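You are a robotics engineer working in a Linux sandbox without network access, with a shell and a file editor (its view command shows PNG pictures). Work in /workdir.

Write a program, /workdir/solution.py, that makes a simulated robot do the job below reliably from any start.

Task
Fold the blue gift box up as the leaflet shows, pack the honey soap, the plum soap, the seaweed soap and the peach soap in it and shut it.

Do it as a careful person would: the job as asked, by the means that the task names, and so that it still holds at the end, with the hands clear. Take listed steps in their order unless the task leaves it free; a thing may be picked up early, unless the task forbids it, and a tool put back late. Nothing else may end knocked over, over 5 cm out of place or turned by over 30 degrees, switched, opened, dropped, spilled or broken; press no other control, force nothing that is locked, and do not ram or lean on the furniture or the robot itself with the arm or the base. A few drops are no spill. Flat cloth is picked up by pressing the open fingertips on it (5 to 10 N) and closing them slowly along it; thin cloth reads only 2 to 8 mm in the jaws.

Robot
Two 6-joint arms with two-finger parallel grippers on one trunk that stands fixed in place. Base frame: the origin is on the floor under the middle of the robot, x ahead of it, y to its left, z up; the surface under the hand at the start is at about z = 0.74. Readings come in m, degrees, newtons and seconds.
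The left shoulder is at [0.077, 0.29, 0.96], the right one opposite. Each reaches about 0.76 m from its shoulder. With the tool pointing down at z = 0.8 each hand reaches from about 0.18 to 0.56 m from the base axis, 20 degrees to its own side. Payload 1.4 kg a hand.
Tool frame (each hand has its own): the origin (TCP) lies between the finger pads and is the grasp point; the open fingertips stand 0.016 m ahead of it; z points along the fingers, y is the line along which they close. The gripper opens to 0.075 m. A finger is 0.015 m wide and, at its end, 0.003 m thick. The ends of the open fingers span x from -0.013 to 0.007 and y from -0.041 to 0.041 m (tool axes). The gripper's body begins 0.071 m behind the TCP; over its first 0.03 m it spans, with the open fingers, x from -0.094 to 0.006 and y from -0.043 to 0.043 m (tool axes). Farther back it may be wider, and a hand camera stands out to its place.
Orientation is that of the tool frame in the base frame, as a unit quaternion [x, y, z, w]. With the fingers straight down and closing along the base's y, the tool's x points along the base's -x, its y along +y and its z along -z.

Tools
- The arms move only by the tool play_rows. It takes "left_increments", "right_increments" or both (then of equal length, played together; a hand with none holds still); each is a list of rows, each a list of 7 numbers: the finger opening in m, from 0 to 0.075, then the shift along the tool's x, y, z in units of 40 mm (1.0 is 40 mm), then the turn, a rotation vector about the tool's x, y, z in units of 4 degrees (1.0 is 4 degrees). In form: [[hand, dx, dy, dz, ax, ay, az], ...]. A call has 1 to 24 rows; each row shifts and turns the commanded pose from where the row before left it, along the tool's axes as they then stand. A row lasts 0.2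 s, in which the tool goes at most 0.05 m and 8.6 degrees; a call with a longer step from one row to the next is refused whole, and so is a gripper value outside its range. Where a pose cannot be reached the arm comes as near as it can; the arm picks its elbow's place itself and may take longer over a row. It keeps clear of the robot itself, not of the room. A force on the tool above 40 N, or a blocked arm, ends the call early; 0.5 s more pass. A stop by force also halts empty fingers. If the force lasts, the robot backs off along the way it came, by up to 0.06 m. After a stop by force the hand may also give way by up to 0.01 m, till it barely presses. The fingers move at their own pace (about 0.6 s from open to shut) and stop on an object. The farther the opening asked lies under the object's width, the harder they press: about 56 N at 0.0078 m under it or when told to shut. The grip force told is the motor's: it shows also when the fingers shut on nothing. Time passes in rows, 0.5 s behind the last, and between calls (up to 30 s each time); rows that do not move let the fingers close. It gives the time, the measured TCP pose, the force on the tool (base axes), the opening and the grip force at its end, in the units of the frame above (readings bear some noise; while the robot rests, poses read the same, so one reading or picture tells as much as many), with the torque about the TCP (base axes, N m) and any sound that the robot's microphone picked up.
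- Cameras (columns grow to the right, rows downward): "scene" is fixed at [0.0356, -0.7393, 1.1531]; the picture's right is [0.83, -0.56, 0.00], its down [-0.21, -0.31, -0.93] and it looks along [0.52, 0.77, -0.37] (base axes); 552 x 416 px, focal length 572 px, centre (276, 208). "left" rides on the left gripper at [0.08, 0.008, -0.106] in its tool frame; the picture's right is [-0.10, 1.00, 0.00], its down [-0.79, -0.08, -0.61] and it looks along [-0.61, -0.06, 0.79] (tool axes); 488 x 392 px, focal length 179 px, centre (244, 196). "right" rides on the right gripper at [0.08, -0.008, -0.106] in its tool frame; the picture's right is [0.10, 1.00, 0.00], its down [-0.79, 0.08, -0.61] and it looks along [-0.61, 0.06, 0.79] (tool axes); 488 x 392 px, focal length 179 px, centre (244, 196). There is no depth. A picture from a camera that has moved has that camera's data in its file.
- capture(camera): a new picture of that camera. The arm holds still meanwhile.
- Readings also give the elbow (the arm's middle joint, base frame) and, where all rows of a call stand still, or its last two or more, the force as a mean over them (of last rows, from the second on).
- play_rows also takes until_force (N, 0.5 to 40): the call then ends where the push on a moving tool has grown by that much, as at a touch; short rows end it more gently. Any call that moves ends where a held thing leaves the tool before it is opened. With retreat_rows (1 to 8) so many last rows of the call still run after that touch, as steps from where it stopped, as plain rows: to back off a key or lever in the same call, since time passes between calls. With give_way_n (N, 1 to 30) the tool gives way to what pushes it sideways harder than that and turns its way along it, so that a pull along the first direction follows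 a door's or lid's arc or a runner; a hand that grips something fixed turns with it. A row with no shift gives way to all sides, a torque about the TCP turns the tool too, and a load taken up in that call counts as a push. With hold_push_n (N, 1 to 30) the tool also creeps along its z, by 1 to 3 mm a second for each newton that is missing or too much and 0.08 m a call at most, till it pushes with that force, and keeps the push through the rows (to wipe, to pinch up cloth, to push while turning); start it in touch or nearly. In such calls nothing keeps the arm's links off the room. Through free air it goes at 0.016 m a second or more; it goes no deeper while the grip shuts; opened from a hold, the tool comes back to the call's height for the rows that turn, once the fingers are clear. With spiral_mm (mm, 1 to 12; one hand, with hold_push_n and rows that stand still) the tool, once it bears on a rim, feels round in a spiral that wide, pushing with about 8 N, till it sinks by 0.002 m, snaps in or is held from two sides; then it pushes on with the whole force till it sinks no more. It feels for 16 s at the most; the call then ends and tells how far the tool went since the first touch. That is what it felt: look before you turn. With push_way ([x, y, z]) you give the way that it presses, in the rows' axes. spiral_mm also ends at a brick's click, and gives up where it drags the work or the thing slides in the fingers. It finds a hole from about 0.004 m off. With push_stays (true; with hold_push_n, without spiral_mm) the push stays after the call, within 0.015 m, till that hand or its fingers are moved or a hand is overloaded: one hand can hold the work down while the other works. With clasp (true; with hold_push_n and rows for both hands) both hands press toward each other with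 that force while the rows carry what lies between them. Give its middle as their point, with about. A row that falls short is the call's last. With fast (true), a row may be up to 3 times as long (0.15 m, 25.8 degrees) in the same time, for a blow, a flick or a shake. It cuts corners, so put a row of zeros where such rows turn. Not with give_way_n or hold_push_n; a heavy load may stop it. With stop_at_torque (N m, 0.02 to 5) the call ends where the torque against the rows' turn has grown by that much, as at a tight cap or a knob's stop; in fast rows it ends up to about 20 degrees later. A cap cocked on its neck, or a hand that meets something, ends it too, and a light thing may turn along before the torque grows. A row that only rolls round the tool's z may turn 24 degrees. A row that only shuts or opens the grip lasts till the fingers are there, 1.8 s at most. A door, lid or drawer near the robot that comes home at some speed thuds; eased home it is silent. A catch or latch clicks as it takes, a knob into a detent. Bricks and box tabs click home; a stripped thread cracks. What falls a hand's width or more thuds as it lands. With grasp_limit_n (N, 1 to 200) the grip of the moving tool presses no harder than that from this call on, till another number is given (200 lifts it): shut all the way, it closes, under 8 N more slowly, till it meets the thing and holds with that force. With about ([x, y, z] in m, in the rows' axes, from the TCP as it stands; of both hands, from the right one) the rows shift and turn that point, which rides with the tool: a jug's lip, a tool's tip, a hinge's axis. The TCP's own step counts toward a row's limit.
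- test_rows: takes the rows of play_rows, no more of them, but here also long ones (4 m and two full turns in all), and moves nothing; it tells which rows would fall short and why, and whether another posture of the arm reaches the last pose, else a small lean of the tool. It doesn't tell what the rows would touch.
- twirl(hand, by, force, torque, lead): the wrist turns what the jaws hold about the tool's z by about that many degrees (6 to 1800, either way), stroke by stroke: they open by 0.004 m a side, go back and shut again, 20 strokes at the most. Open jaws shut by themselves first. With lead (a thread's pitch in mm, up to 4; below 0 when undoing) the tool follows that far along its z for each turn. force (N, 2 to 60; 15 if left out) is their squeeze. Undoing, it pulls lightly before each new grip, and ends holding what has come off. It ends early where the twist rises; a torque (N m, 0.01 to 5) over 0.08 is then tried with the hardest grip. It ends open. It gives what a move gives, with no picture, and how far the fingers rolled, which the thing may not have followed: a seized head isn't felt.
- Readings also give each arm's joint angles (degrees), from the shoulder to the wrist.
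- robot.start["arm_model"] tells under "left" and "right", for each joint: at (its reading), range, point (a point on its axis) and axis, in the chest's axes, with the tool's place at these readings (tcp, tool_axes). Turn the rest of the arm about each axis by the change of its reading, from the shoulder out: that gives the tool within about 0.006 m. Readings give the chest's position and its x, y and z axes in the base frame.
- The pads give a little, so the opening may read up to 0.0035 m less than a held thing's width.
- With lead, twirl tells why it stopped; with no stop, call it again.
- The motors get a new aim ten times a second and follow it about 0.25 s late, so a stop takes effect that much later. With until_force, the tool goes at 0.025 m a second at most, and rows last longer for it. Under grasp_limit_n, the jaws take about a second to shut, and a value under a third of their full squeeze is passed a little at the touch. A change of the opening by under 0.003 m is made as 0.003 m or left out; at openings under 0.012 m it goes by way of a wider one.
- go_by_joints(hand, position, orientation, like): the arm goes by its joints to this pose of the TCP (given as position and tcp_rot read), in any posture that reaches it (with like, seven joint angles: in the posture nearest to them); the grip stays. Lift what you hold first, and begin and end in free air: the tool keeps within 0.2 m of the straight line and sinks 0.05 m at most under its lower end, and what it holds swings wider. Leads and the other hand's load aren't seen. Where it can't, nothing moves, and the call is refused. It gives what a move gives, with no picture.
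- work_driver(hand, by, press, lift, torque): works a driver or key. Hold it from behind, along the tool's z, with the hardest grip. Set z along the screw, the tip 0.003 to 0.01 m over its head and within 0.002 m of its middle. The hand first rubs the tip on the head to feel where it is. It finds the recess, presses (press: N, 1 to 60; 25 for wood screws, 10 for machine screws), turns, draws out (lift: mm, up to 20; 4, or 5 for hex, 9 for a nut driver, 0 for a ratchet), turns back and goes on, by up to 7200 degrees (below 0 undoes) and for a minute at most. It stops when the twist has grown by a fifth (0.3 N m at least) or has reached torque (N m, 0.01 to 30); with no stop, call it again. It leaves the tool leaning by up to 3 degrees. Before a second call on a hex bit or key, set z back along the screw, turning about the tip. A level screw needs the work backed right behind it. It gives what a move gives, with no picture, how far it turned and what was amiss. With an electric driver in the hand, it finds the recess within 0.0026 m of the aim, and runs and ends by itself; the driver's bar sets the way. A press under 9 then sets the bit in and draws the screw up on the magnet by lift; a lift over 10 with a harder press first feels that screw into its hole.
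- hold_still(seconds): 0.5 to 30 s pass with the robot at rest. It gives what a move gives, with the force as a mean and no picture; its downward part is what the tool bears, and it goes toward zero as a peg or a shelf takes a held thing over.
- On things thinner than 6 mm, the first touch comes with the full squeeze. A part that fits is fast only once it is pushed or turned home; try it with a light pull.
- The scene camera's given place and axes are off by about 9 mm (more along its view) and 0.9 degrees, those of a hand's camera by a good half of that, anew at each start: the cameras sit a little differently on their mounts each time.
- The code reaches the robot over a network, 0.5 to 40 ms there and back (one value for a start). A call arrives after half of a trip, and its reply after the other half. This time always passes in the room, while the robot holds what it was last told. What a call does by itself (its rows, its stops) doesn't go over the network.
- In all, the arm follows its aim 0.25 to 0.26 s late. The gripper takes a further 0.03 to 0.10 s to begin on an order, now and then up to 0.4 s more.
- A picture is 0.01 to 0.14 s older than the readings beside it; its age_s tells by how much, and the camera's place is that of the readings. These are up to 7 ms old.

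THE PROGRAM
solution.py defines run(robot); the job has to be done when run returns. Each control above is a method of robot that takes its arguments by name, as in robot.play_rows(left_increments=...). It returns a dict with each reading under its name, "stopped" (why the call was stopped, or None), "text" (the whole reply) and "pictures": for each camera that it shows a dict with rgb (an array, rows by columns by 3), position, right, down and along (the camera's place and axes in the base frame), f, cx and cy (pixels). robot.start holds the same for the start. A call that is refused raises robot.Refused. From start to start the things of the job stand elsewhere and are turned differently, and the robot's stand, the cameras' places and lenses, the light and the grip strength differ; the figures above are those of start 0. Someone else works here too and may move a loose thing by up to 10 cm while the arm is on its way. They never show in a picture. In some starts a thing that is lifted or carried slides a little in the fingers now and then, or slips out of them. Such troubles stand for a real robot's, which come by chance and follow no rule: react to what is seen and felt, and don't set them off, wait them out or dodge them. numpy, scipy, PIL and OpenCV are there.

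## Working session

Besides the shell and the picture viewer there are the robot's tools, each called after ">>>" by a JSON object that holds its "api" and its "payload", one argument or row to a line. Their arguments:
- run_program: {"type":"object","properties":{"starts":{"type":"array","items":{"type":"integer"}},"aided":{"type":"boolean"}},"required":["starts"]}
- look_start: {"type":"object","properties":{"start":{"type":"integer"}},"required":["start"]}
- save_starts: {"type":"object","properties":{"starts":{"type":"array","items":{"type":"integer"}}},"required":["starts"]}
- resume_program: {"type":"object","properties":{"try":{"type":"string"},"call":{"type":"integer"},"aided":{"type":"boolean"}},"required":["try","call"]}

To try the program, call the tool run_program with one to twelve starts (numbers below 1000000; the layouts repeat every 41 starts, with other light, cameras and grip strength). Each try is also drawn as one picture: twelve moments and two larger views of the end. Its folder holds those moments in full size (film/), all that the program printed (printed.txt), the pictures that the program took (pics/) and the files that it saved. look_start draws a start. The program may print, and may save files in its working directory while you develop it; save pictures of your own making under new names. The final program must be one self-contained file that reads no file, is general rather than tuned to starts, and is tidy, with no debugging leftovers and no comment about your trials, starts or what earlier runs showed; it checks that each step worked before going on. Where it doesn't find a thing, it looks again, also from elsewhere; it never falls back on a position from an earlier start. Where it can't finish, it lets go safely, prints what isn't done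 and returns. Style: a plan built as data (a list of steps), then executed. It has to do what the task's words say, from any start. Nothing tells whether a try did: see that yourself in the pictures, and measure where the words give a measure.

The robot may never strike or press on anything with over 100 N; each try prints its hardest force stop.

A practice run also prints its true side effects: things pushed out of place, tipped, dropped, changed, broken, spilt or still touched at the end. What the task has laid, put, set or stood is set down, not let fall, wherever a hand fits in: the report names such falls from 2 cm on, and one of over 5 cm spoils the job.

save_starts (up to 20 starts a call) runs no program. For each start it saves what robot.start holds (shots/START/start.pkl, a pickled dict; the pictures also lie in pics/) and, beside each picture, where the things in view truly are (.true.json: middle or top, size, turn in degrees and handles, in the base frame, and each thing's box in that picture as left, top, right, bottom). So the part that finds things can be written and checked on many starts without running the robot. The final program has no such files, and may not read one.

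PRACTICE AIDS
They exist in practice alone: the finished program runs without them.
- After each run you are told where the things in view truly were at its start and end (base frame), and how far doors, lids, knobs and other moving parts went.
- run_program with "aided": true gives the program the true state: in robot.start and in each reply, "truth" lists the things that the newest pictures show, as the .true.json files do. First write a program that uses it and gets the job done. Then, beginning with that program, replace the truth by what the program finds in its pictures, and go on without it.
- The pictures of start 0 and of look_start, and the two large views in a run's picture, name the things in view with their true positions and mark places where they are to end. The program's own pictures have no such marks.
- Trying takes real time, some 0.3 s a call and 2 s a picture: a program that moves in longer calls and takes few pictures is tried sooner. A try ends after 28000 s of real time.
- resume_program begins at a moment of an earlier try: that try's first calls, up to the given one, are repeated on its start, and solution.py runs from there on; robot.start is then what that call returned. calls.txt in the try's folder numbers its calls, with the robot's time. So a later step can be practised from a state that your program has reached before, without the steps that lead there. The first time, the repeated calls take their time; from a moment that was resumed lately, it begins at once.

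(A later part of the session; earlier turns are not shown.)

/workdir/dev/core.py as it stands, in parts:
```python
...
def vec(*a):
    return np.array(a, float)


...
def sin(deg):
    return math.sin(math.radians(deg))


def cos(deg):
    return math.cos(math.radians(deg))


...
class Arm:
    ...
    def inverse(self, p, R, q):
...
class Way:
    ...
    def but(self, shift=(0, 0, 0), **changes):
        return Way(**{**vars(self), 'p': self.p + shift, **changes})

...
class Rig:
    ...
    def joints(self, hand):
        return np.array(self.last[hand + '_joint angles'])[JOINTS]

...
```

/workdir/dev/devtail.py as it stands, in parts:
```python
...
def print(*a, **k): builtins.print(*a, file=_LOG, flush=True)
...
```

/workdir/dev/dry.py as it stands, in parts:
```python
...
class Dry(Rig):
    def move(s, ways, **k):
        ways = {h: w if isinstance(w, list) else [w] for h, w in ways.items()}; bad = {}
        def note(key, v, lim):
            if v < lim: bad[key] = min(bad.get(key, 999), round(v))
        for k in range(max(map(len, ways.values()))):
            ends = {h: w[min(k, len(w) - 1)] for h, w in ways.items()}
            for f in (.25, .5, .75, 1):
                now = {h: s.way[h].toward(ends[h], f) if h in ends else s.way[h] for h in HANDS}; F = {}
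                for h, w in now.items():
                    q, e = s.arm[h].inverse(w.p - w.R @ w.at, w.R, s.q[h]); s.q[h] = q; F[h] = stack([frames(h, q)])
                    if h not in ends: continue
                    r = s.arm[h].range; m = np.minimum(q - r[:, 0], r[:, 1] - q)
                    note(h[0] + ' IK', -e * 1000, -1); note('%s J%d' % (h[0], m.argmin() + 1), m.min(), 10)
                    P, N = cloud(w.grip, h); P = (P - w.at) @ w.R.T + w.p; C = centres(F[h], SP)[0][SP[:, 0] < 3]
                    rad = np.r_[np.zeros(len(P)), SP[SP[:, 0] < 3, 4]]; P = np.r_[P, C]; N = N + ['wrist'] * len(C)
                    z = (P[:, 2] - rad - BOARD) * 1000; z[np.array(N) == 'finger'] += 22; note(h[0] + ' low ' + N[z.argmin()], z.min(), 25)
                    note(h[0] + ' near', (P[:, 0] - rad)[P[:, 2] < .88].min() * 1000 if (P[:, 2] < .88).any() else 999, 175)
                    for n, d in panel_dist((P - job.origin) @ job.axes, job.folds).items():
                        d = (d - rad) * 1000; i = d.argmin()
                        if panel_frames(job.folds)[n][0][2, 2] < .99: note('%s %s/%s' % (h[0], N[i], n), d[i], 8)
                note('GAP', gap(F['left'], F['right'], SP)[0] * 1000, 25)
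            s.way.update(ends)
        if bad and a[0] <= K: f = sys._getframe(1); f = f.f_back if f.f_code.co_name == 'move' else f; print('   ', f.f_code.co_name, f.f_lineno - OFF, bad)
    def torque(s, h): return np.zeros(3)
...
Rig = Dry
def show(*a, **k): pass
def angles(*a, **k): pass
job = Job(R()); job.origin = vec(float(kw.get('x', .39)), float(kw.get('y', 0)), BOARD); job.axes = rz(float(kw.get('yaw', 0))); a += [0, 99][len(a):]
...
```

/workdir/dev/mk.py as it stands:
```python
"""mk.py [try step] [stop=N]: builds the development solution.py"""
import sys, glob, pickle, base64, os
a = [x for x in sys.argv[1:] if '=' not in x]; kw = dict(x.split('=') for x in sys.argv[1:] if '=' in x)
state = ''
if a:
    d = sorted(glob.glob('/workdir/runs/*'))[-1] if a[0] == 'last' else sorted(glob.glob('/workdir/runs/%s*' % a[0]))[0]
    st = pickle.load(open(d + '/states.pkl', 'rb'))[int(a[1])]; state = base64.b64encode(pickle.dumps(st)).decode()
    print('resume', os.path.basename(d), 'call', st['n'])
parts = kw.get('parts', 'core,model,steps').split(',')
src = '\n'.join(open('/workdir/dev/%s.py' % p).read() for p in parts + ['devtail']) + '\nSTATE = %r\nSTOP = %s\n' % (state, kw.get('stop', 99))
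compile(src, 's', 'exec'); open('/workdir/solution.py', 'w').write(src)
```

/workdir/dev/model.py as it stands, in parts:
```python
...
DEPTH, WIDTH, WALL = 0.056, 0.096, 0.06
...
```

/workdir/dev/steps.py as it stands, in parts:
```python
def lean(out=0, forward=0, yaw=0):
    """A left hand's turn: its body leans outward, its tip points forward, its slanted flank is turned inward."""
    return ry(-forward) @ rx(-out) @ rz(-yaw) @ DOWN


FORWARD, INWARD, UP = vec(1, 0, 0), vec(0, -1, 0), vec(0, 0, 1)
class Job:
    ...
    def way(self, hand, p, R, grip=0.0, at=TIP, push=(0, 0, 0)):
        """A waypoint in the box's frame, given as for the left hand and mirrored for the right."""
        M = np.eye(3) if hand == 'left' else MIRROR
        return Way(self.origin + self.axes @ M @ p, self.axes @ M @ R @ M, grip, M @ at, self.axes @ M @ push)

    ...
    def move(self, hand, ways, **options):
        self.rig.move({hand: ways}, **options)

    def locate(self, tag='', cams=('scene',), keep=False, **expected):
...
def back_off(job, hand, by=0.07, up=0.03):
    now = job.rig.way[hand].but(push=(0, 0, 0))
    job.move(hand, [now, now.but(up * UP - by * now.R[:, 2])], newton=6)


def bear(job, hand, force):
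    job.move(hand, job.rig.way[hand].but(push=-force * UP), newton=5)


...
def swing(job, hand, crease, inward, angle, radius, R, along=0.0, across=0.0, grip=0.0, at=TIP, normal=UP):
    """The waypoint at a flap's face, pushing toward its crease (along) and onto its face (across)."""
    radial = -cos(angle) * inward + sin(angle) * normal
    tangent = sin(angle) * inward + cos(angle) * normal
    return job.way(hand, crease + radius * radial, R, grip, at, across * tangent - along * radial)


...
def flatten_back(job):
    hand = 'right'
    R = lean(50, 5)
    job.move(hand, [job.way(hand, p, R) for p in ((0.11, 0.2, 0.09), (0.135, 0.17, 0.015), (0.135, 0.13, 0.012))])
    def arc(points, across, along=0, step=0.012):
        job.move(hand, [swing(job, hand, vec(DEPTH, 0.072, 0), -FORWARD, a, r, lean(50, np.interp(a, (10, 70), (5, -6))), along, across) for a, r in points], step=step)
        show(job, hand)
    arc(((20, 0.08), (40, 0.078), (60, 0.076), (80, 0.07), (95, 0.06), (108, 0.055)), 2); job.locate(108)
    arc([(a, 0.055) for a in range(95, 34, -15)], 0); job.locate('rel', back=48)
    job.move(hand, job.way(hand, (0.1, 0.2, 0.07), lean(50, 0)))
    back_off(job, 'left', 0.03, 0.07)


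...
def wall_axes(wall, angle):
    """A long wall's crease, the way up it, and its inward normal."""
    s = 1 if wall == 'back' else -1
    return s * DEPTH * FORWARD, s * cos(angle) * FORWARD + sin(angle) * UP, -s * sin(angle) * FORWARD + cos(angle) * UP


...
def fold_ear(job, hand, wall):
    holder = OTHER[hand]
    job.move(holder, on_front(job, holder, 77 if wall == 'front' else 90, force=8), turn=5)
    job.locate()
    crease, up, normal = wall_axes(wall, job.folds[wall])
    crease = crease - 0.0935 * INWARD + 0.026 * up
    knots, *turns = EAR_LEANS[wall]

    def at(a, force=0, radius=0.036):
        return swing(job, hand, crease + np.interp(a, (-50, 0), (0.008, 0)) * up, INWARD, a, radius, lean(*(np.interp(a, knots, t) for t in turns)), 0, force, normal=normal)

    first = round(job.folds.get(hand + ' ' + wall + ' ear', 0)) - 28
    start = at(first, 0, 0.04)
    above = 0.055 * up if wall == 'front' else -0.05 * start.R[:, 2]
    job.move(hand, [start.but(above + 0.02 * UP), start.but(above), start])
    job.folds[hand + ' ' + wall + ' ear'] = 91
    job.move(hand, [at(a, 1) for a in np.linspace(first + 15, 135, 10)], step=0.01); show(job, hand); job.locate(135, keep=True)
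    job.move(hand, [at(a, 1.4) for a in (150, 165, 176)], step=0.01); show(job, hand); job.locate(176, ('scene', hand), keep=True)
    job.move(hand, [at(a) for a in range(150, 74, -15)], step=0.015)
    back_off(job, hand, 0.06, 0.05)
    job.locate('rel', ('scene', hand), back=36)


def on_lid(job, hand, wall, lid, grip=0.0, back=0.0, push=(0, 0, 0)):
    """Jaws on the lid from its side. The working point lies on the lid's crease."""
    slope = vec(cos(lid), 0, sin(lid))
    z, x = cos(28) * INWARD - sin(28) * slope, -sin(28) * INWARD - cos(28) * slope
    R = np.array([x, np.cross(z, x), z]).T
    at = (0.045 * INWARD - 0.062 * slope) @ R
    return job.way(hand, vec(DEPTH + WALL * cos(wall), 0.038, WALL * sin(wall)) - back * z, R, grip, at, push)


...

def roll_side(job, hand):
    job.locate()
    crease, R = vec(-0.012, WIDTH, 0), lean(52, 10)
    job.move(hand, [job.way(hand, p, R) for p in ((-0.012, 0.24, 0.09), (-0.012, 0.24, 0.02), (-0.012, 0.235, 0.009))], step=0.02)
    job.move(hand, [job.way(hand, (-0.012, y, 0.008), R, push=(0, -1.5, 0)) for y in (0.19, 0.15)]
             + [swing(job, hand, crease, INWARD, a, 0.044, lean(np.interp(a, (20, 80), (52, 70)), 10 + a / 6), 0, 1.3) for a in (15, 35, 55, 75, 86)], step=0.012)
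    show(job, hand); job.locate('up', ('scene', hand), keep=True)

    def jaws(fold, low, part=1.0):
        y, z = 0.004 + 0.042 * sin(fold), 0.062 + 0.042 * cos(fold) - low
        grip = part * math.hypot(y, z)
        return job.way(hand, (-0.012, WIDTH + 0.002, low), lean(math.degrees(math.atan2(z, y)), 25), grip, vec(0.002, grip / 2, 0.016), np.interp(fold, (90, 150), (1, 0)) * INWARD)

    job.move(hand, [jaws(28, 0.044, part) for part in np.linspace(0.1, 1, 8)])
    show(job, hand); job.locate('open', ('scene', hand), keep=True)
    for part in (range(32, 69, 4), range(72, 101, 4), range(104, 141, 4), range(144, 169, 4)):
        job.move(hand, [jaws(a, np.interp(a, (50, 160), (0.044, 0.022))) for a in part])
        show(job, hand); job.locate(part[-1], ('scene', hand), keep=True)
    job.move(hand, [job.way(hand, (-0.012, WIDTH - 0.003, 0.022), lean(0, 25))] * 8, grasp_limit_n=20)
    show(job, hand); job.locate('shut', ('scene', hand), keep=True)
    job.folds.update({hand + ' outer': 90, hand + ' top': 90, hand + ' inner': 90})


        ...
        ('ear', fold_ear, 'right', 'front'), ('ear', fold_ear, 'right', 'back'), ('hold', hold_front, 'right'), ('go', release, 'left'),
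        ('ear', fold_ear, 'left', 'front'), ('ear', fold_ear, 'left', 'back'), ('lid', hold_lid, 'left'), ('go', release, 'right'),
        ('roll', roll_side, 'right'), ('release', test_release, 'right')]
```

```bash
cd /workdir
python3 - <<'E'
s=open('dev/steps.py').read()
a=s.index('def on_lid'); b=s.index('def roll_side')
s=s[:a]+'''def on_ear(job, hand, angle, grip=0.0, back=0.0, push=(0, 0, 0)):
    crease, up, normal = wall_axes('back', angle)
    R = lean(0, angle - 50)
    return job.way(hand, crease - 0.068 * INWARD + 0.036 * up + 0.034 * normal - back * R[:, 2], R, grip, 0.025 * INWARD @ R, push)


def hold_by_ear(job, hand):
    job.locate()
    angle = job.folds['back']
    job.move(hand, [on_ear(job, hand, angle, 0.04, back) for back in (0.08, 0.04)])
    job.move(hand, on_ear(job, hand, angle, 0.04), step=0.012)
    job.move(hand, [on_ear(job, hand, angle)] * 5, grasp_limit_n=50); show(job, hand); job.locate('pinched', ('scene', hand), keep=True)
    job.move(hand, [on_ear(job, hand, a, push=(-1, 0, -1)) for a in np.linspace(angle, 90, 6)] + [on_ear(job, hand, 94, push=(-1.5, 0, -12))], step=0.008, turn=5)
    show(job, hand); job.locate('upright', ('scene', hand), back=90)


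def flatten_wing(job, hand):
    job.locate()

    def at(a, lid, force=0):
        slope, normal = vec(cos(lid), 0, sin(lid)), vec(-sin(lid), 0, cos(lid))
        return swing(job, hand, vec(DEPTH, 0.0878, WALL) + 0.062 * slope, INWARD, a, 0.036, lean(35, 25, 60), 0, -force, normal=normal)

    start = at(100, 88)
    job.move(hand, [start.but(-0.05 * start.R[:, 2] + 0.02 * UP), start])
    job.move(hand, [at(60, 85), at(30, 78, 0.3), at(0, 68, 0.5), at(-20, 62, 0.5)], step=0.01); show(job, hand); job.locate('pushed', ('scene', hand), keep=True)
    job.move(hand, [at(10, 75), at(50, 88)], step=0.015)
    job.move(hand, job.way(hand, (-0.02, 0.2, 0.13), lean(45, 15, 20)))
    job.locate('rel', ('scene', hand))


'''+s[b:]
s=s.replace("('lid', hold_lid, 'left'), ('go', release, 'right'),","('by ear', hold_by_ear, 'left'), ('go', release, 'right'), ('wing', flatten_wing, 'right'),")
open('dev/steps.py','w').write(s)
E
python3 dev/dry.py 18 22 x=.413 yaw=5| tail -n +7; python3 dev/mk.py 043_start23 18
```

```text
18 by ear
    hold_by_ear 276 {'l J4': 0, 'l IK': -38}
    hold_by_ear 277 {'l IK': -24, 'l J4': 0, 'l palm/lid': 7, 'l palm/left wing': 7}
    hold_by_ear 278 {'l IK': -11, 'l J4': 0, 'l palm/lid': 7, 'l finger/left back ear': 0, 'l palm/left wing': 7}
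    hold_by_ear 279 {'l IK': -24, 'l J4': 0, 'l palm/lid': 7, 'l finger/left back ear': 0, 'l palm/left wing': 7, 'l finger/left front ear': 3}
19 go
    release 236 {'r IK': -264, 'r J2': 0, 'r low wrist': -118, 'r finger/front': 0, 'r wrist/back': -24, 'r wrist/lid': 8, 'r wrist/right front ear': 6, 'r wrist/right back ear': -24}
    back_off 44 {'r IK': -314, 'r J2': 0, 'r low wrist': -118, 'r wrist/back': -24, 'r wrist/lid': 8, 'r wrist/right front ear': 6, 'r wrist/right back ear': -24, 'r wrist/right inner': -4}
20 wing
    flatten_wing 291 {'r IK': -420, 'r J2': 0, 'r low wrist': -118, 'r wrist/right inner': -14, 'r wrist/back': 4, 'r wrist/right back ear': 4}
    flatten_wing 292 {'r IK': -383, 'r J2': 0, 'r low wrist': -118, 'r wrist/back': 8, 'r wrist/right inner': -22, 'r wrist/right back ear': 8, 'r finger/right wing': 0}
    flatten_wing 293 {'r IK': -379, 'r J2': 0, 'r low wrist': -118, 'r wrist/right inner': -21, 'r finger/right wing': 1}
    flatten_wing 294 {'r IK': -358, 'r J2': 0, 'r low wrist': -118, 'r wrist/right inner': -24}
21 roll
    roll_side 301 {'r IK': -291, 'r J2': 0, 'r low wrist': -118}
    roll_side 302 {'r IK': -179, 'r J2': 0, 'r low wrist': -118, 'r finger/right inner': 0, 'r palm/right inner': 6}
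    roll_side 311 {'r IK': -198, 'r J2': 0, 'r low wrist': -118}
    roll_side 314 {'r IK': -285, 'r J2': 0, 'r low wrist': -118, 'r wrist/right inner': -24}
    roll_side 314 {'r IK': -305, 'r J2': 0, 'r low wrist': -118, 'r wrist/right inner': -17, 'r finger/right wing': 0, 'r wrist/back': -10, 'r wrist/right back ear': -10}
    roll_side 314 {'r IK': -306, 'r J2': 0, 'r low wrist': -118, 'r wrist/back': -39, 'r wrist/right back ear': -33, 'r finger/right wing': 0, 'r palm/right wing': 0, 'r wrist/right front ear': -22, 'r wrist/lid': 6, 'r wrist/front': -3}
    roll_side 314 {'r IK': -294, 'r J2': 0, 'r low wrist': -118, 'r wrist/front': -7, 'r wrist/back': -48, 'r wrist/lid': 6, 'r wrist/right front ear': -22, 'r wrist/right back ear': -11, 'r palm/right wing': 0}
    roll_side 316 {'r IK': -282, 'r J2': 0, 'r low wrist': -118, 'r wrist/front': -6, 'r wrist/back': -48, 'r wrist/lid': 6, 'r wrist/right front ear': -15, 'r palm/right wing': 1, 'r wrist/right back ear': 0}
22 release
    test_release 322 {'r IK': -282, 'r J2': 0, 'r low wrist': -118, 'r wrist/front': -5, 'r wrist/back': -47, 'r wrist/lid': 6, 'r wrist/right outer': -12, 'r wrist/right top': -17, 'r wrist/right inner': -17, 'r wrist/right front ear': -15, 'r wrist/right back ear': 0, 'r palm/right wing': 1}
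    back_off 44 {'r IK': -363, 'r J2': 0, 'r low wrist': -118, 'r wrist/front': -8, 'r wrist/back': -49, 'r wrist/lid': 6, 'r wrist/right outer': -12, 'r wrist/right top': -17, 'r wrist/right inner': -17, 'r wrist/right front ear': -15, 'r wrist/right back ear': 0, 'r palm/right wing': 1}
resume 043_start23 call 206
```

```bash
cd /workdir && python3 dev/dry.py 18 22 x=.365 y=-.01| tail -n +7 | cut -c1-200
```

```text
18 by ear
    hold_by_ear 276 {'l IK': -57, 'l J4': 0}
    hold_by_ear 277 {'l IK': -26, 'l J4': 0, 'l palm/lid': 7, 'l palm/left wing': 7}
    hold_by_ear 278 {'l J4': 6, 'l palm/lid': 7, 'l finger/left back ear': 0, 'l palm/left wing': 7}
    hold_by_ear 279 {'l J4': 6, 'l palm/lid': 7, 'l finger/left back ear': 0, 'l palm/left wing': 7, 'l finger/left front ear': 3}
19 go
    release 236 {'r finger/front': 0}
20 wing
    flatten_wing 292 {'r finger/right wing': 0}
    flatten_wing 293 {'r finger/right wing': 1}
21 roll
    roll_side 301 {'r low palm': 25}
    roll_side 302 {'r low palm': 24, 'r finger/right inner': 0, 'r palm/right inner': 6, 'r low cam': 20}
    roll_side 311 {'r low cam': 22}
    roll_side 314 {'r finger/right wing': 0}
    roll_side 314 {'r finger/right wing': 0, 'r palm/right wing': 0, 'r finger/right front ear': 7}
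    roll_side 314 {'r finger/right front ear': 1, 'r palm/right wing': 0, 'GAP': 24}
    roll_side 316 {'r finger/right front ear': 0, 'r palm/right wing': 1}
22 release
    test_release 322 {'r palm/right wing': 1}
    back_off 44 {'r palm/right wing': 1}
```

```bash
cd /workdir
python3 - <<'E'
s=open('dev/steps.py').read()
a=s.index('def on_ear'); b=s.index('def flatten_wing')
s=s[:a]+'''def on_lid(job, hand, hinge, lid, grip=0.0, back=0.0, push=(0, 0, 0)):
    """Jaws on the lid from its side. The working point lies on the lid's crease."""
    slope = vec(cos(lid), 0, sin(lid))
    z, x = cos(28) * INWARD - sin(28) * slope, -sin(28) * INWARD - cos(28) * slope
    R = np.array([x, np.cross(z, x), z]).T
    return job.way(hand, hinge - 0.038 * INWARD - back * z, R, grip, (0.045 * INWARD - 0.052 * slope) @ R, push)


def lid_hinge(wall):
    return vec(DEPTH + WALL * cos(wall), 0, WALL * sin(wall))


def hold_lid(job, hand):
    job.locate()
    wall, roll = job.folds['back'], 70
    lid = wall + job.folds.get('lid', 0)
    hinge = lid_hinge(wall) + 0.052 * vec(cos(lid) - cos(roll), 0, sin(lid) - sin(roll))
    job.move(hand, [on_lid(job, hand, hinge, roll + 8, 0.06, 0.085).but(0.02 * UP), on_lid(job, hand, hinge, roll + 4, 0.06, 0.07)])
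    job.move(hand, on_lid(job, hand, hinge, roll, 0.06), step=0.015)
    job.move(hand, [on_lid(job, hand, lid_hinge(wall), roll)] * 6, grasp_limit_n=50); show(job, hand); job.locate('pinched', ('scene', hand), keep=True)
    job.move(hand, [on_lid(job, hand, lid_hinge(90), 66, push=(-1.5, 0, 0)), on_lid(job, hand, lid_hinge(90), 66, push=(-3.5, 0, -11))], step=0.008, turn=5)
    show(job, hand); job.locate('upright', ('scene', hand), back=90, lid=-24)


'''+s[b:]
s=s.replace("('by ear', hold_by_ear, 'left')","('lid', hold_lid, 'left')")
s=s.replace("start = at(100, 88)","start = at(100, 66)").replace("[at(60, 85), at(30, 78, 0.3), at(0, 68, 0.5), at(-20, 62, 0.5)]","[at(60, 66), at(30, 66, 0.3), at(0, 66, 0.5), at(-14, 66, 0.5)]").replace("[at(10, 75), at(50, 88)]","[at(10, 66), at(50, 66)]")
s=s.replace("""    arc(((20, 0.08), (40, 0.078), (60, 0.076), (80, 0.07), (95, 0.06), (108, 0.055)), 2); job.locate(108)
    arc([(a, 0.055) for a in range(95, 34, -15)], 0); job.locate('rel', back=48)
    job.move(hand, job.way(hand, (0.1, 0.2, 0.07), lean(50, 0)))
    back_off(job, 'left', 0.03, 0.07)
""","""    arc(((20, 0.08), (40, 0.078), (60, 0.076), (80, 0.07), (95, 0.06), (110, 0.052), (125, 0.048), (140, 0.046)), 3); job.locate(140)
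    arc([(a, 0.05) for a in (125, 110)], 0); job.locate(110)
    bear(job, 'left', 2); job.locate('light')
    arc([(a, 0.055) for a in range(95, 49, -15)], 0); job.locate('rel')
    job.move(hand, job.way(hand, (0.1, 0.2, 0.07), lean(50, 0)))
    back_off(job, 'left', 0.06, 0.03); job.locate('gone', back=70, lid=-12)
""")
s=s.replace("job.locate('rel', ('scene', hand), back=36)","job.locate('rel', ('scene', hand), back=66)")
open('dev/steps.py','w').write(s)
E
python3 dev/dry.py 7 22 x=.405 y=-.01 yaw=3| grep -vE "stroke|^    [a-z_]+ [0-9]+ \{'[lr] finger/[a-z ]+': [0-9]+(, '[lr] finger/[a-z ]+': [0-9]+)*\}" | cut -c1-220;  python3 dev/mk.py 039_start23 7
```

```text
7 flatten back
    flatten_back 175 {'r IK': -326, 'r J2': 0, 'r low wrist': -118}
    arc 177 {'r IK': -245, 'r J2': 0, 'r low wrist': -118, 'r wrist/right inner': -7}
    arc 177 {'r IK': -202, 'r J2': 0, 'r low wrist': -118, 'r wrist/right inner': -7}
    arc 177 {'r IK': -224, 'r J2': 0, 'r low wrist': -118, 'r wrist/right inner': -7}
    flatten_back 183 {'r IK': -234, 'r J2': 0, 'r low wrist': -118}
8 hold
    park 52 {'r IK': -350, 'r J2': 0, 'r low wrist': -118}
    press 39 {'l palm/left wing': 7}
9 fold front
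    fold_front 204 {'r IK': -361, 'r J2': 0, 'r low wrist': -118, 'r wrist/right inner': -7, 'r wrist/right back ear': -26, 'r wrist/back': -42, 'r wrist/right front ear': -9, 'r wrist/lid': 2, 'r wrist/front': -8, 'GAP'
    fold_front 206 {'r IK': -312, 'r J2': 0, 'r low wrist': -118, 'r wrist/back': -48, 'GAP': -32, 'r wrist/lid': 2}
    fold_front 207 {'r IK': -277, 'r J2': 0, 'r low wrist': -118, 'r wrist/back': -32, 'r wrist/lid': 2}
    fold_front 208 {'r IK': -303, 'r J2': 0, 'r low wrist': -118, 'r wrist/back': -42, 'r wrist/lid': 2}
    bear 48 {'l palm/left wing': 7}
    fold_front 210 {'r IK': -312, 'r J2': 0, 'r low wrist': -118, 'r wrist/back': -48, 'r wrist/lid': 4, 'GAP': -8}
    bear 48 {'l palm/left wing': 7, 'GAP': -9}
    fold_front 212 {'r IK': -350, 'r J2': 0, 'r low wrist': -118, 'r wrist/front': -15, 'r wrist/back': -49, 'r wrist/right front ear': -17, 'GAP': -18, 'r wrist/lid': 5}
10 go
    back_off 44 {'l palm/left wing': 7, 'GAP': 19}
11 hold
12 ear
    fold_ear 260 {'r IK': -384, 'r J2': 0, 'r low wrist': -118, 'r wrist/front': -16, 'r wrist/back': -49, 'r wrist/lid': 4, 'r wrist/right front ear': -20}
    fold_ear 262 {'r IK': -326, 'r J2': 0, 'r low wrist': -118, 'r wrist/front': -17, 'r wrist/back': -48, 'r wrist/right front ear': -17, 'r wrist/lid': 2, 'r wrist/right back ear': -32, 'r wrist/right wing': 5, 'r wris
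    fold_ear 263 {'r IK': -265, 'r J2': 0, 'r low wrist': -118, 'r wrist/back': -30, 'r wrist/lid': 2, 'r finger/right front ear': 1, 'r wrist/right back ear': -24, 'r wrist/right wing': 5, 'r finger/front': 0, 'r wrist/
    fold_ear 264 {'r IK': -275, 'r J2': 0, 'r low wrist': -118, 'r wrist/front': -5, 'r wrist/back': -30, 'r wrist/lid': 3, 'r wrist/right front ear': -12, 'r wrist/right back ear': -32, 'r finger/front': 0, 'r wrist/rig
    back_off 44 {'r IK': -352, 'r J2': 0, 'r low wrist': -118, 'r wrist/right inner': -8, 'r finger/right front ear': 2, 'r wrist/right back ear': -16}
13 ear
    fold_ear 260 {'r IK': -316, 'r J2': 0, 'r low wrist': -118, 'r wrist/right inner': 7, 'r finger/right back ear': 6}
    fold_ear 262 {'r IK': -336, 'r J2': 0, 'r low wrist': -118, 'r wrist/right inner': -8, 'r finger/right back ear': 0, 'r wrist/back': -27, 'r wrist/right back ear': -29, 'r wrist/lid': 3, 'r wrist/right wing': 5, 'r w
    fold_ear 263 {'r IK': -338, 'r J2': 0, 'r low wrist': -118, 'r wrist/front': -16, 'r wrist/back': -36, 'r wrist/lid': 0, 'r wrist/right front ear': -16, 'r wrist/right back ear': -33, 'r wrist/right wing': 6}
    fold_ear 264 {'r IK': -337, 'r J2': 0, 'r low wrist': -118, 'r wrist/front': -15, 'r wrist/back': -33, 'r wrist/lid': 0, 'r wrist/right front ear': -14, 'r wrist/right back ear': -32, 'r wrist/right wing': 4, 'r fing
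    back_off 44 {'r IK': -324, 'r J2': 0, 'r low wrist': -118, 'r wrist/right inner': -7}
14 hold
    hold_front 230 {'r IK': -320, 'r J2': 0, 'r low wrist': -118, 'r wrist/right inner': -8}
    hold_front 231 {'r IK': -284, 'r J2': 0, 'r low wrist': -118, 'r wrist/back': -26, 'r wrist/right inner': 7, 'r wrist/right back ear': -26, 'r wrist/lid': 3, 'r wrist/right wing': 4, 'r wrist/right front ear': 6}
    hold_front 232 {'r IK': -266, 'r J2': 0, 'r low wrist': -118, 'r finger/front': 0, 'r wrist/back': -27, 'r wrist/lid': 3, 'r wrist/right front ear': 3, 'r wrist/right back ear': -27, 'r wrist/right wing': 4}
15 go
16 ear
    fold_ear 248 {'r IK': -297, 'r J2': 0, 'r low wrist': -118, 'r finger/front': 0, 'r wrist/back': -30, 'r wrist/lid': 1, 'r wrist/right front ear': -10, 'r wrist/right back ear': -32, 'r wrist/right wing': 5, 'r wrist
17 ear
    fold_ear 248 {'r IK': -289, 'r J2': 0, 'r low wrist': -118, 'r wrist/front': -2, 'r wrist/back': -29, 'r wrist/lid': 1, 'r wrist/right front ear': -9, 'r wrist/right back ear': -33, 'r finger/front': 0, 'r wrist/righ
18 lid
19 go
    release 238 {'r IK': -266, 'r J2': 0, 'r low wrist': -118, 'r finger/front': 0, 'r wrist/back': -24, 'r wrist/lid': 0, 'r wrist/right front ear': 3, 'r wrist/right back ear': -27, 'r wrist/right wing': 2}
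    back_off 44 {'r IK': -316, 'r J2': 0, 'r low wrist': -118, 'r wrist/back': -24, 'r wrist/lid': 0, 'r wrist/right front ear': 3, 'r wrist/right back ear': -27, 'r wrist/right wing': 2, 'r wrist/right inner': 1}
20 wing
    flatten_wing 301 {'r IK': -428, 'r J2': 0, 'r low wrist': -118, 'r wrist/right inner': -6}
    flatten_wing 302 {'r IK': -390, 'r J2': 0, 'r low wrist': -118, 'r wrist/right inner': -8, 'r finger/right wing': 0}
    flatten_wing 303 {'r IK': -382, 'r J2': 0, 'r low wrist': -118, 'r wrist/right inner': -8, 'r finger/right wing': 0}
    flatten_wing 304 {'r IK': -362, 'r J2': 0, 'r low wrist': -118, 'r wrist/right inner': -7}
21 roll
    roll_side 311 {'r IK': -294, 'r J2': 0, 'r low wrist': -118}
    roll_side 312 {'r IK': -181, 'r J2': 0, 'r low wrist': -118, 'r finger/right inner': 0, 'r palm/right inner': 6}
    roll_side 321 {'r IK': -200, 'r J2': 0, 'r low wrist': -118}
    roll_side 324 {'r IK': -286, 'r J2': 0, 'r low wrist': -118, 'r wrist/right inner': -8}
    roll_side 324 {'r IK': -305, 'r J2': 0, 'r low wrist': -118, 'r wrist/right inner': -6, 'r wrist/back': -8, 'r wrist/right back ear': -8}
    roll_side 324 {'r IK': -305, 'r J2': 0, 'r low wrist': -118, 'r wrist/back': -30, 'r wrist/right back ear': -33, 'r wrist/lid': -1, 'r wrist/right wing': 1, 'r wrist/right front ear': -15, 'r wrist/front': -14}
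    roll_side 324 {'r IK': -292, 'r J2': 0, 'r low wrist': -118, 'r wrist/front': -18, 'r wrist/back': -47, 'r wrist/lid': 6, 'r wrist/right front ear': -17, 'r wrist/right back ear': -5}
    roll_side 326 {'r IK': -279, 'r J2': 0, 'r low wrist': -118, 'r wrist/front': -18, 'r wrist/back': -45, 'r wrist/lid': 6, 'r wrist/right front ear': -17, 'r wrist/right back ear': 4}
22 release
    test_release 332 {'r IK': -279, 'r J2': 0, 'r low wrist': -118, 'r wrist/front': -17, 'r wrist/back': -37, 'r wrist/lid': 7, 'r wrist/right outer': -19, 'r wrist/right top': -19, 'r wrist/right inner': -15, 'r wrist/
    back_off 44 {'r IK': -362, 'r J2': 0, 'r low wrist': -118, 'r wrist/front': -17, 'r wrist/back': -48, 'r wrist/lid': 6, 'r wrist/right outer': -19, 'r wrist/right top': -19, 'r wrist/right inner': -15, 'r wrist/right
resume 039_start23 call 124
```

```bash
cd /workdir && python3 - <<'E'
s=open('dev/dry.py').read()
s=s.replace("q, e = s.arm[h].inverse(w.p - w.R @ w.at, w.R, s.q[h]); s.q[h] = q; F[h]","q, e = s.arm[h].inverse(w.p - w.R @ w.at, w.R, s.q[h])\n                    if e > 1e-3: q, e = min([(q, e), s.arm[h].inverse(w.p - w.R @ w.at, w.R, s.joints(h))], key=lambda r: r[1])\n                    s.q[h] = q if e < 1e-3 else s.joints(h); F[h]")
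s=s.replace("        if bad and a[0] <= K:","        if any('IK' in k for k in bad): bad = {k: v for k, v in bad.items() if 'IK' in k or ' J' in k}\n        if 'all' not in kw: bad = {k: v for k, v in bad.items() if 'finger/' not in k}\n        if bad and a[0] <= K:")
s=s.replace("def show(","_print = print\ndef print(*a, **k):\n    if 'stroke' not in str(a[0]): _print(*a, **k)\ndef show(")
open('dev/dry.py','w').write(s)
E
python3 dev/dry.py 7 22 x=.405 y=-.01 yaw=3| cut -c1-150 | tr '\n' '~' | sed -E 's/~([0-9]+ [a-z ]+~)+([0-9])/~\2/g' | tr '~' '\n'
```

```text
7 flatten back
    flatten_back 183 {'r J4': 10}
8 hold
    press 39 {'l palm/left wing': 7}
9 fold front
    bear 48 {'l palm/left wing': 7}
    bear 48 {'l palm/left wing': 7}
10 go
    back_off 44 {'l palm/left wing': 7}
21 roll
    roll_side 311 {'r low palm': 25}
    roll_side 312 {'r low palm': 24, 'r palm/right inner': 6, 'r low cam': 20}
    roll_side 321 {'r low cam': 22}
22 release
```

>>> {"api": "resume_program", "payload": {
  "try": "039_start23",
  "call": 124,
  "aided": true
}}

```text
start 23: the program ran to its end; ended at 398 s after 131 calls; force stops 0; side effects: gift box lid is still touched; gift box left dust is still touched; gift box right roll is still touched; picture: runs/044_start23/film.png
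truly, at the start (base frame, m): blue gift box middle [0.444, -0.01, 0.75], turned -90.0 degrees; honey soap middle [0.576, 0.369, 0.758], turned -109.0 degrees; blue gift box inside top [0.448, -0.01, 0.751], turned -90.0 degrees; plum soap middle [0.37, -0.324, 0.758], turned -51.0 degrees; seaweed soap middle [0.493, 0.327, 0.758], turned 129.0 degrees; peach soap middle [0.5, -0.272, 0.758], turned 41.0 degrees; blue gift box right front ear middle [0.36, -0.128, 0.75], turned to -0.0 degrees (shut 90.0, open 0.0); blue gift box front wall middle [0.358, -0.01, 0.75], turned to 0.0 degrees (shut 90.0, open 0.0); blue gift box right outer wall middle [0.444, -0.136, 0.75], turned to 0.0 degrees (shut 90.0, open 0.0); blue gift box right wall top middle [0.444, -0.168, 0.75], turned to -0.0 degrees (shut 90.0, open 0.0); blue gift box left front ear middle [0.36, 0.108, 0.75], turned to -0.0 degrees (shut 90.0, open 0.0); blue gift box right inner wall middle [0.444, -0.2, 0.75], turned to -0.0 degrees (shut 90.0, open 0.0); blue gift box left outer wall middle [0.444, 0.116, 0.75], turned to 0.0 degrees (shut 90.0, open 0.0); blue gift box right back ear middle [0.528, -0.128, 0.75], turned to 0.0 degrees (shut 90.0, open 0.0); blue gift box back wall middle [0.53, -0.01, 0.75], turned to -0.0 degrees (shut 90.0, open 0.0); gift box work board middle [0.528, -0.01, 0.744], turned -90.0 degrees
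truly, at the end (base frame, m): blue gift box middle [0.375, 0.001, 0.75], turned -86.0 degrees; honey soap middle [0.576, 0.369, 0.758], turned -109.0 degrees; plum soap middle [0.371, -0.324, 0.758], turned -51.0 degrees; seaweed soap middle [0.493, 0.327, 0.758], turned 129.0 degrees; peach soap middle [0.501, -0.272, 0.758], turned 41.0 degrees; blue gift box left lid wing middle [0.482, 0.118, 0.848], turned to 2.9 degrees (shut 90.0, open 0.0); blue gift box right back ear middle [0.443, -0.069, 0.782], turned to 139.5 degrees (shut 90.0, open 0.0); blue gift box right wall top middle [0.378, -0.056, 0.799], turned to 38.3 degrees (shut 90.0, open 0.0); blue gift box right inner wall middle [0.376, -0.025, 0.796], turned to 21.4 degrees (shut 90.0, open 0.0); blue gift box right outer wall middle [0.38, -0.076, 0.774], turned to 127.0 degrees (shut 90.0, open 0.0); blue gift box left back ear middle [0.426, 0.1, 0.788], turned to 85.6 degrees (shut 90.0, open 0.0); blue gift box back wall middle [0.451, 0.006, 0.772], turned to 46.4 degrees (shut 90.0, open 0.0); blue gift box lid middle [0.49, 0.008, 0.846], turned to 24.8 degrees (shut 90.0, open 0.0); blue gift box right lid wing middle [0.496, -0.101, 0.847], turned to 4.0 degrees (shut 90.0, open 0.0); blue gift box right front ear middle [0.319, -0.075, 0.781], turned to 150.5 degrees (shut 90.0, open 0.0); blue gift box tuck flap middle [0.516, 0.01, 0.923], turned to -0.8 degrees (shut 90.0, open 0.0)
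truly, parts that move: blue gift box right front ear turns from 90 (shut) to 0 (open) degrees: -0 at the start, -78.1 to 159.3 on the way, 150.5 at the end; blue gift box front wall turns from 90 (shut) to 0 (open) degrees: 0 at the start, 0 to 165.4 on the way, 89.8 at the end; blue gift box right outer wall turns from 90 (shut) to 0 (open) degrees: 0 at the start, 0 to 128.2 on the way, 127 at the end; blue gift box right wall top turns from 90 (shut) to 0 (open) degrees: -0 at the start, -0 to 75.3 on the way, 38.3 at the end; blue gift box left front ear turns from 90 (shut) to 0 (open) degrees: -0 at the start, -78.1 to 172 on the way, 90.7 at the end; blue gift box right inner wall turns from 90 (shut) to 0 (open) degrees: -0 at the start, -0 to 41.6 on the way, 21.4 at the end; blue gift box left outer wall turns from 90 (shut) to 0 (open) degrees: 0 at the start, 0 to 0.3 on the way, 0.3 at the end; blue gift box right back ear turns from 90 (shut) to 0 (open) degrees: 0 at the start, -1 to 152.9 on the way, 139.5 at the end
```

```bash
cd /workdir && dev/log | sed -E 's/ liw=24//; s/ rwt=1 / /; s/ riw=20//'
```

```text
STEP 7 flatten back #124
 t249  r [ 21. -72.  30.] err [12.  0. 10.] F [-3.1  1.6 -5. ] g0.0
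  #127 140 bw=138 fw=42 rlw=27 [0.398, -0.012, 0.75] -88.0 
   NOTE 128 the left forearm leant on something, up to 7 N
 t250  r [ 39. -72.  47.] err [1. 0. 5.] F [-0.4  0.2 -1.2] g0.0
  #129 110 bw=137 fw=42 rlw=27 [0.398, -0.012, 0.75] -88.0 
   NOTE 130 the left forearm leant on something, up to 8 N
  #131 light bw=97 fw=41 l=-8 rlw=27 [0.387, -0.013, 0.75] -92.0 
 t253  r [ 91. -72.  42.] err [-0.  1.  3.] F [ 0.5  0.5 -0.8] g0.0
  #133 rel bw=72 fw=41 l=-8 rlw=27 [0.383, -0.015, 0.75] -95.0 
  #136 gone bw=67 fw=41 l=-8 rlw=27 [0.383, -0.015, 0.75] -95.0 
STEP 8 hold #136
  #137  bw=67 fw=41 l=-8 rlw=27 [0.383, -0.015, 0.75] -95.0 
STEP 9 fold front #140
 t272  r [-11. -50.  16.] err [-3. -1.  7.] F [  7.5   2.2 -20.6] g0.0
  #143 160 bw=66 fw=154 lfe=-36 l=-8 rfe=-36 rlw=27 [0.386, -0.017, 0.75] -93.0 
 t273  r [ -8. -50.   7.] err [-11.  -1.   3.] F [  5.6   1.4 -29.5] g0.0
  #145 172 bw=66 fw=165 lfe=-78 l=-8 rfe=-78 rlw=27 [0.386, -0.017, 0.75] -93.0 
  #147 115 bw=66 fw=126 lfe=-39 l=-8 rfe=-39 rlw=27 [0.386, -0.017, 0.75] -93.0 
  #150 rel bw=66 fw=89 lfe=-39 l=-8 rfe=-39 rlw=27 [0.387, -0.017, 0.75] -93.0 
STEP 10 go #152
STEP 11 hold #153
  #154  bw=66 fw=89 lfe=-39 l=-8 rfe=-39 rlw=27 [0.387, -0.017, 0.75] -93.0 
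 t291  l [-57.  54.  44.] err [ 0.  2. -2.] F [-0.4  0.4 -6.7] g1.9
STEP 12 ear #157
  #159  bw=64 fw=72 lfe=-38 l=-8 rfe=-41 rlw=27 [0.39, -0.018, 0.752] -93.0 2
 t299  r [-40. -68.  32.] err [-71. -30. -10.] F [  7.5   8.3 -11.8] g0.0
  #162 135 bw=64 fw=74 lfe=-32 l=-8 rfe=-39 rlw=27 [0.389, -0.016, 0.752] -93.0 1
 t300  r [-61. -58.  26.] err [-52. -29.  -6.] F [ 4.6  5.4 -7.9] g0.0
  #165 176 bw=64 fw=74 lfe=-32 l=-8 rfe=-40 rlw=27 [0.389, -0.016, 0.752] -93.0 1
  #169 rel bw=63 fw=71 lfe=-32 l=-8 rfe=5 rlw=27 row=1 [0.403, -0.005, 0.752] -88.0 1
STEP 13 ear #169
  #171  bw=63 fw=85 lfe=-32 l=-8 rfe=5 rlw=27 row=1 [0.404, -0.006, 0.75] -88.0 
 t315  r [ 45. -68.  35.] err [ 2. -0.  4.] F [ 1.6  1.4 -2.2] g0.0
  #174 135 bw=59 fw=85 lfe=-32 l=-8 rbe=120 rfe=4 rlw=64 [0.409, 0.002, 0.75] -85.0 
 t316  r [ 66. -58.  24.] err [ 5. -0.  5.] F [ 1.4  0.4 -1.9] g0.0
  #177 176 bw=45 fw=85 lfe=-32 l=-8 rbe=153 rfe=4 rlw=64 [0.409, 0.002, 0.75] -85.0 
  #181 rel bw=45 fw=85 lfe=-32 l=-8 rbe=78 rfe=4 rlw=64 [0.409, 0.001, 0.75] -85.0 
STEP 14 hold #181
  #182  bw=45 fw=85 lfe=-32 l=-8 rbe=78 rfe=4 rlw=64 [0.409, 0.001, 0.75] -85.0 
 t329  r [-60. -54.  44.] err [ 0. -3. -0.] F [ 0.9  1.  -8.9] g1.5
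STEP 15 go #185
STEP 16 ear #187
  #189  bw=50 fw=78 lfe=-32 l=-8 rbe=77 rfe=4 rlw=64 [0.41, 0.001, 0.751] -85.0 
 t340  l [-36.  68.  31.] err [-4. -2. -0.] F [-0.6  0.   0.3] g0.0
  #192 135 bw=50 fw=78 lfe=154 l=-8 rbe=77 rfe=4 rlw=64 [0.412, 0.0, 0.75] -86.0 
 t341  l [-59.  58.  26.] err [5. 3. 1.] F [-2.2 -1.  -0.8] g0.0
  #195 176 bw=50 fw=77 lfe=172 l=-8 rbe=77 rfe=4 rlw=64 [0.412, 0.0, 0.75] -86.0 
  #199 rel bw=50 fw=78 lfe=91 l=-8 rbe=77 rfe=4 rlw=64 [0.412, 0.0, 0.75] -86.0 
STEP 17 ear #199
  #201  bw=50 fw=91 lfe=91 l=-8 rbe=77 rfe=4 rlw=64 [0.412, 0.0, 0.75] -86.0 
 t355  l [53. 68. 36.] err [ 0. -1.  3.] F [ 1.3 -0.9 -1.9] g0.0
  #204 135 bw=54 fw=91 lbe=138 lfe=91 l=-9 rbe=77 rfe=4 rlw=64 [0.412, 0.0, 0.75] -86.0 
 t356  l [71. 58. 21.] err [3. 0. 3.] F [ 0.5 -0.1 -1.1] g0.0
  #207 176 bw=47 fw=91 lbe=168 lfe=91 l=-9 rbe=77 rfe=4 rlw=64 [0.412, 0.0, 0.75] -86.0 
  #211 rel bw=47 fw=91 lbe=86 lfe=91 l=-9 rbe=77 rfe=4 rlw=64 [0.412, 0.0, 0.75] -86.0 
STEP 18 lid #211
  #212  bw=47 fw=91 lbe=86 lfe=91 l=-9 rbe=77 rfe=4 rlw=64 [0.412, 0.0, 0.75] -86.0 
 t365  l [97. 38. 44.] err [-2.  2.  2.] F [-0.  -0.7 -0.8] g1.5
  #217 pinched bw=50 fw=90 lbe=86 lfe=91 llw=1 l=24 rbe=77 rfe=4 rlw=64 [0.414, 0.0, 0.75] -87.0 
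 t368  l [56. 38. 60.] err [ 5.  6. -4.] F [ -4.2  -1.  -10.9] g1.1
  #220 upright bw=83 fw=90 lbe=86 lfe=91 llw=1 l=-10 rbe=77 rfe=4 rlw=64 [0.414, 0.0, 0.75] -87.0 
STEP 19 go #220
STEP 20 wing #222
  #223  bw=83 fw=90 lbe=86 lfe=91 llw=1 l=-10 rbe=77 rfe=4 rlw=64 [0.414, 0.0, 0.75] -87.0 
 t375  r [  89. -123.  113.] err [-1.  0.  0.] F [ 0.6  0.1 -0.4] g0.0
  #227 pushed bw=83 fw=90 lbe=86 lfe=91 llw=1 l=-10 rbe=77 rfe=4 rlw=-22 [0.414, 0.0, 0.75] -87.0 
  #231 rel bw=83 fw=90 lbe=86 lfe=91 llw=1 l=-10 rbe=77 rfe=4 rlw=4 [0.414, 0.0, 0.75] -87.0 
STEP 21 roll #231
  #232  bw=83 fw=90 lbe=86 lfe=91 llw=1 l=-10 rbe=77 rfe=4 rlw=4 [0.414, 0.0, 0.75] -87.0 
 t385  r [-12. -99.  44.] err [  5. -36. -24.] F [ 5.  21.3 -1.4] g0.0
  #236 up bw=83 fw=90 lbe=86 lfe=91 llw=4 l=2 rbe=77 rfe=6 riw=34 rlw=4 row=3 rwt=18 [0.415, 0.02, 0.762] -86.0 12
 t387  r [-12. -98.  44.] err [ 1. -1. -2.] F [-0.5  0.7  0.3] g59.9
  #239 open bw=48 fw=90 lbe=86 lfe=91 llw=3 l=34 rbe=105 rfe=106 riw=21 rlw=4 row=99 rwt=12 [0.369, 0.006, 0.763] -86.0 11
 t390  r [-12. -98.  40.] err [-0.  7.  6.] F [ 0.6  0.1 -1.7] g57.3
  #242 68 bw=43 fw=90 lbe=86 lfe=91 llw=3 l=35 rbe=122 rfe=133 riw=30 rlw=4 row=113 rwt=18 [0.368, 0.006, 0.76] -86.0 7
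 t392  r [-12. -98.  34.] err [-4. 13.  8.] F [ 2.  -0.5 -3.4] g51.4
  #245 100 bw=36 fw=90 lbe=86 lfe=91 llw=3 l=35 rbe=128 rfe=149 riw=37 rlw=4 row=122 rwt=25 [0.367, 0.006, 0.753] -86.0 2
 t395  r [-12. -98.  26.] err [ 7. 27. 18.] F [ 2.2 -2.6 -5.7] g32.2
  #248 140 bw=36 fw=90 lbe=86 lfe=91 llw=3 l=35 rbe=136 rfe=159 riw=42 rlw=4 row=128 rwt=57 [0.367, 0.005, 0.754] -86.0 2
 t396  r [-12. -98.  22.] err [ 9. 40. 26.] F [ 4.3 -3.7 -9.9] g13.7
  #251 168 bw=40 fw=90 lbe=86 lfe=91 llw=2 l=36 rbe=136 rfe=159 riw=27 rlw=4 row=126 rwt=75 [0.367, 0.004, 0.757] -86.0 4
   NOTE 252 stopped in row 5 (right hand): the held thing left the tool; the commanded pose is now the measured one
FAILED Trouble('a move ended early: stopped in row 5 (right hand): the held thing left the tool; the commanded pose is now the measured one')
[('roll_side', 'job.move(hand, [job.way(hand, (-0.012, WIDTH - 0.003, 0.022), lean(0, '), ('move', 'self.rig.move({hand: ways}, **options)')]
  #255 end bw=46 fw=90 lbe=86 lfe=91 llw=3 l=25 rbe=140 rfe=150 riw=21 rlw=4 row=127 rwt=38 [0.375, 0.001, 0.75] -86.0 
```

```bash
cd /workdir
ls runs/044_start23/pics/*.png | xargs -n1 basename | sed -n '14,24p' | tr '\n' ' '; python3 - <<'E'
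from PIL import Image
import glob
fs=sorted(glob.glob('/workdir/runs/044_start23/pics/*.png'))
r=[f for f in fs if 'right' in f][0]; i=fs.index(r)
o=Image.new('RGB',(1700,588)); o.paste(Image.open(r).resize((732,588),Image.LANCZOS),(0,0))
o.paste(Image.open(fs[i-1]).crop((60,20,400,340)).resize((625,588),Image.LANCZOS),(732,0))
o.paste(Image.open(fs[1]).crop((60,20,400,340)).resize((343,323),Image.LANCZOS),(1357,0)); o.save('/workdir/v/a.png')
E
```

```text
197_scene.png 199_scene.png 200_right.png 203_scene.png 204_right.png 206_scene.png 209_scene.png 211_scene.png 212_right.png 215_scene.png 216_right.png 
```

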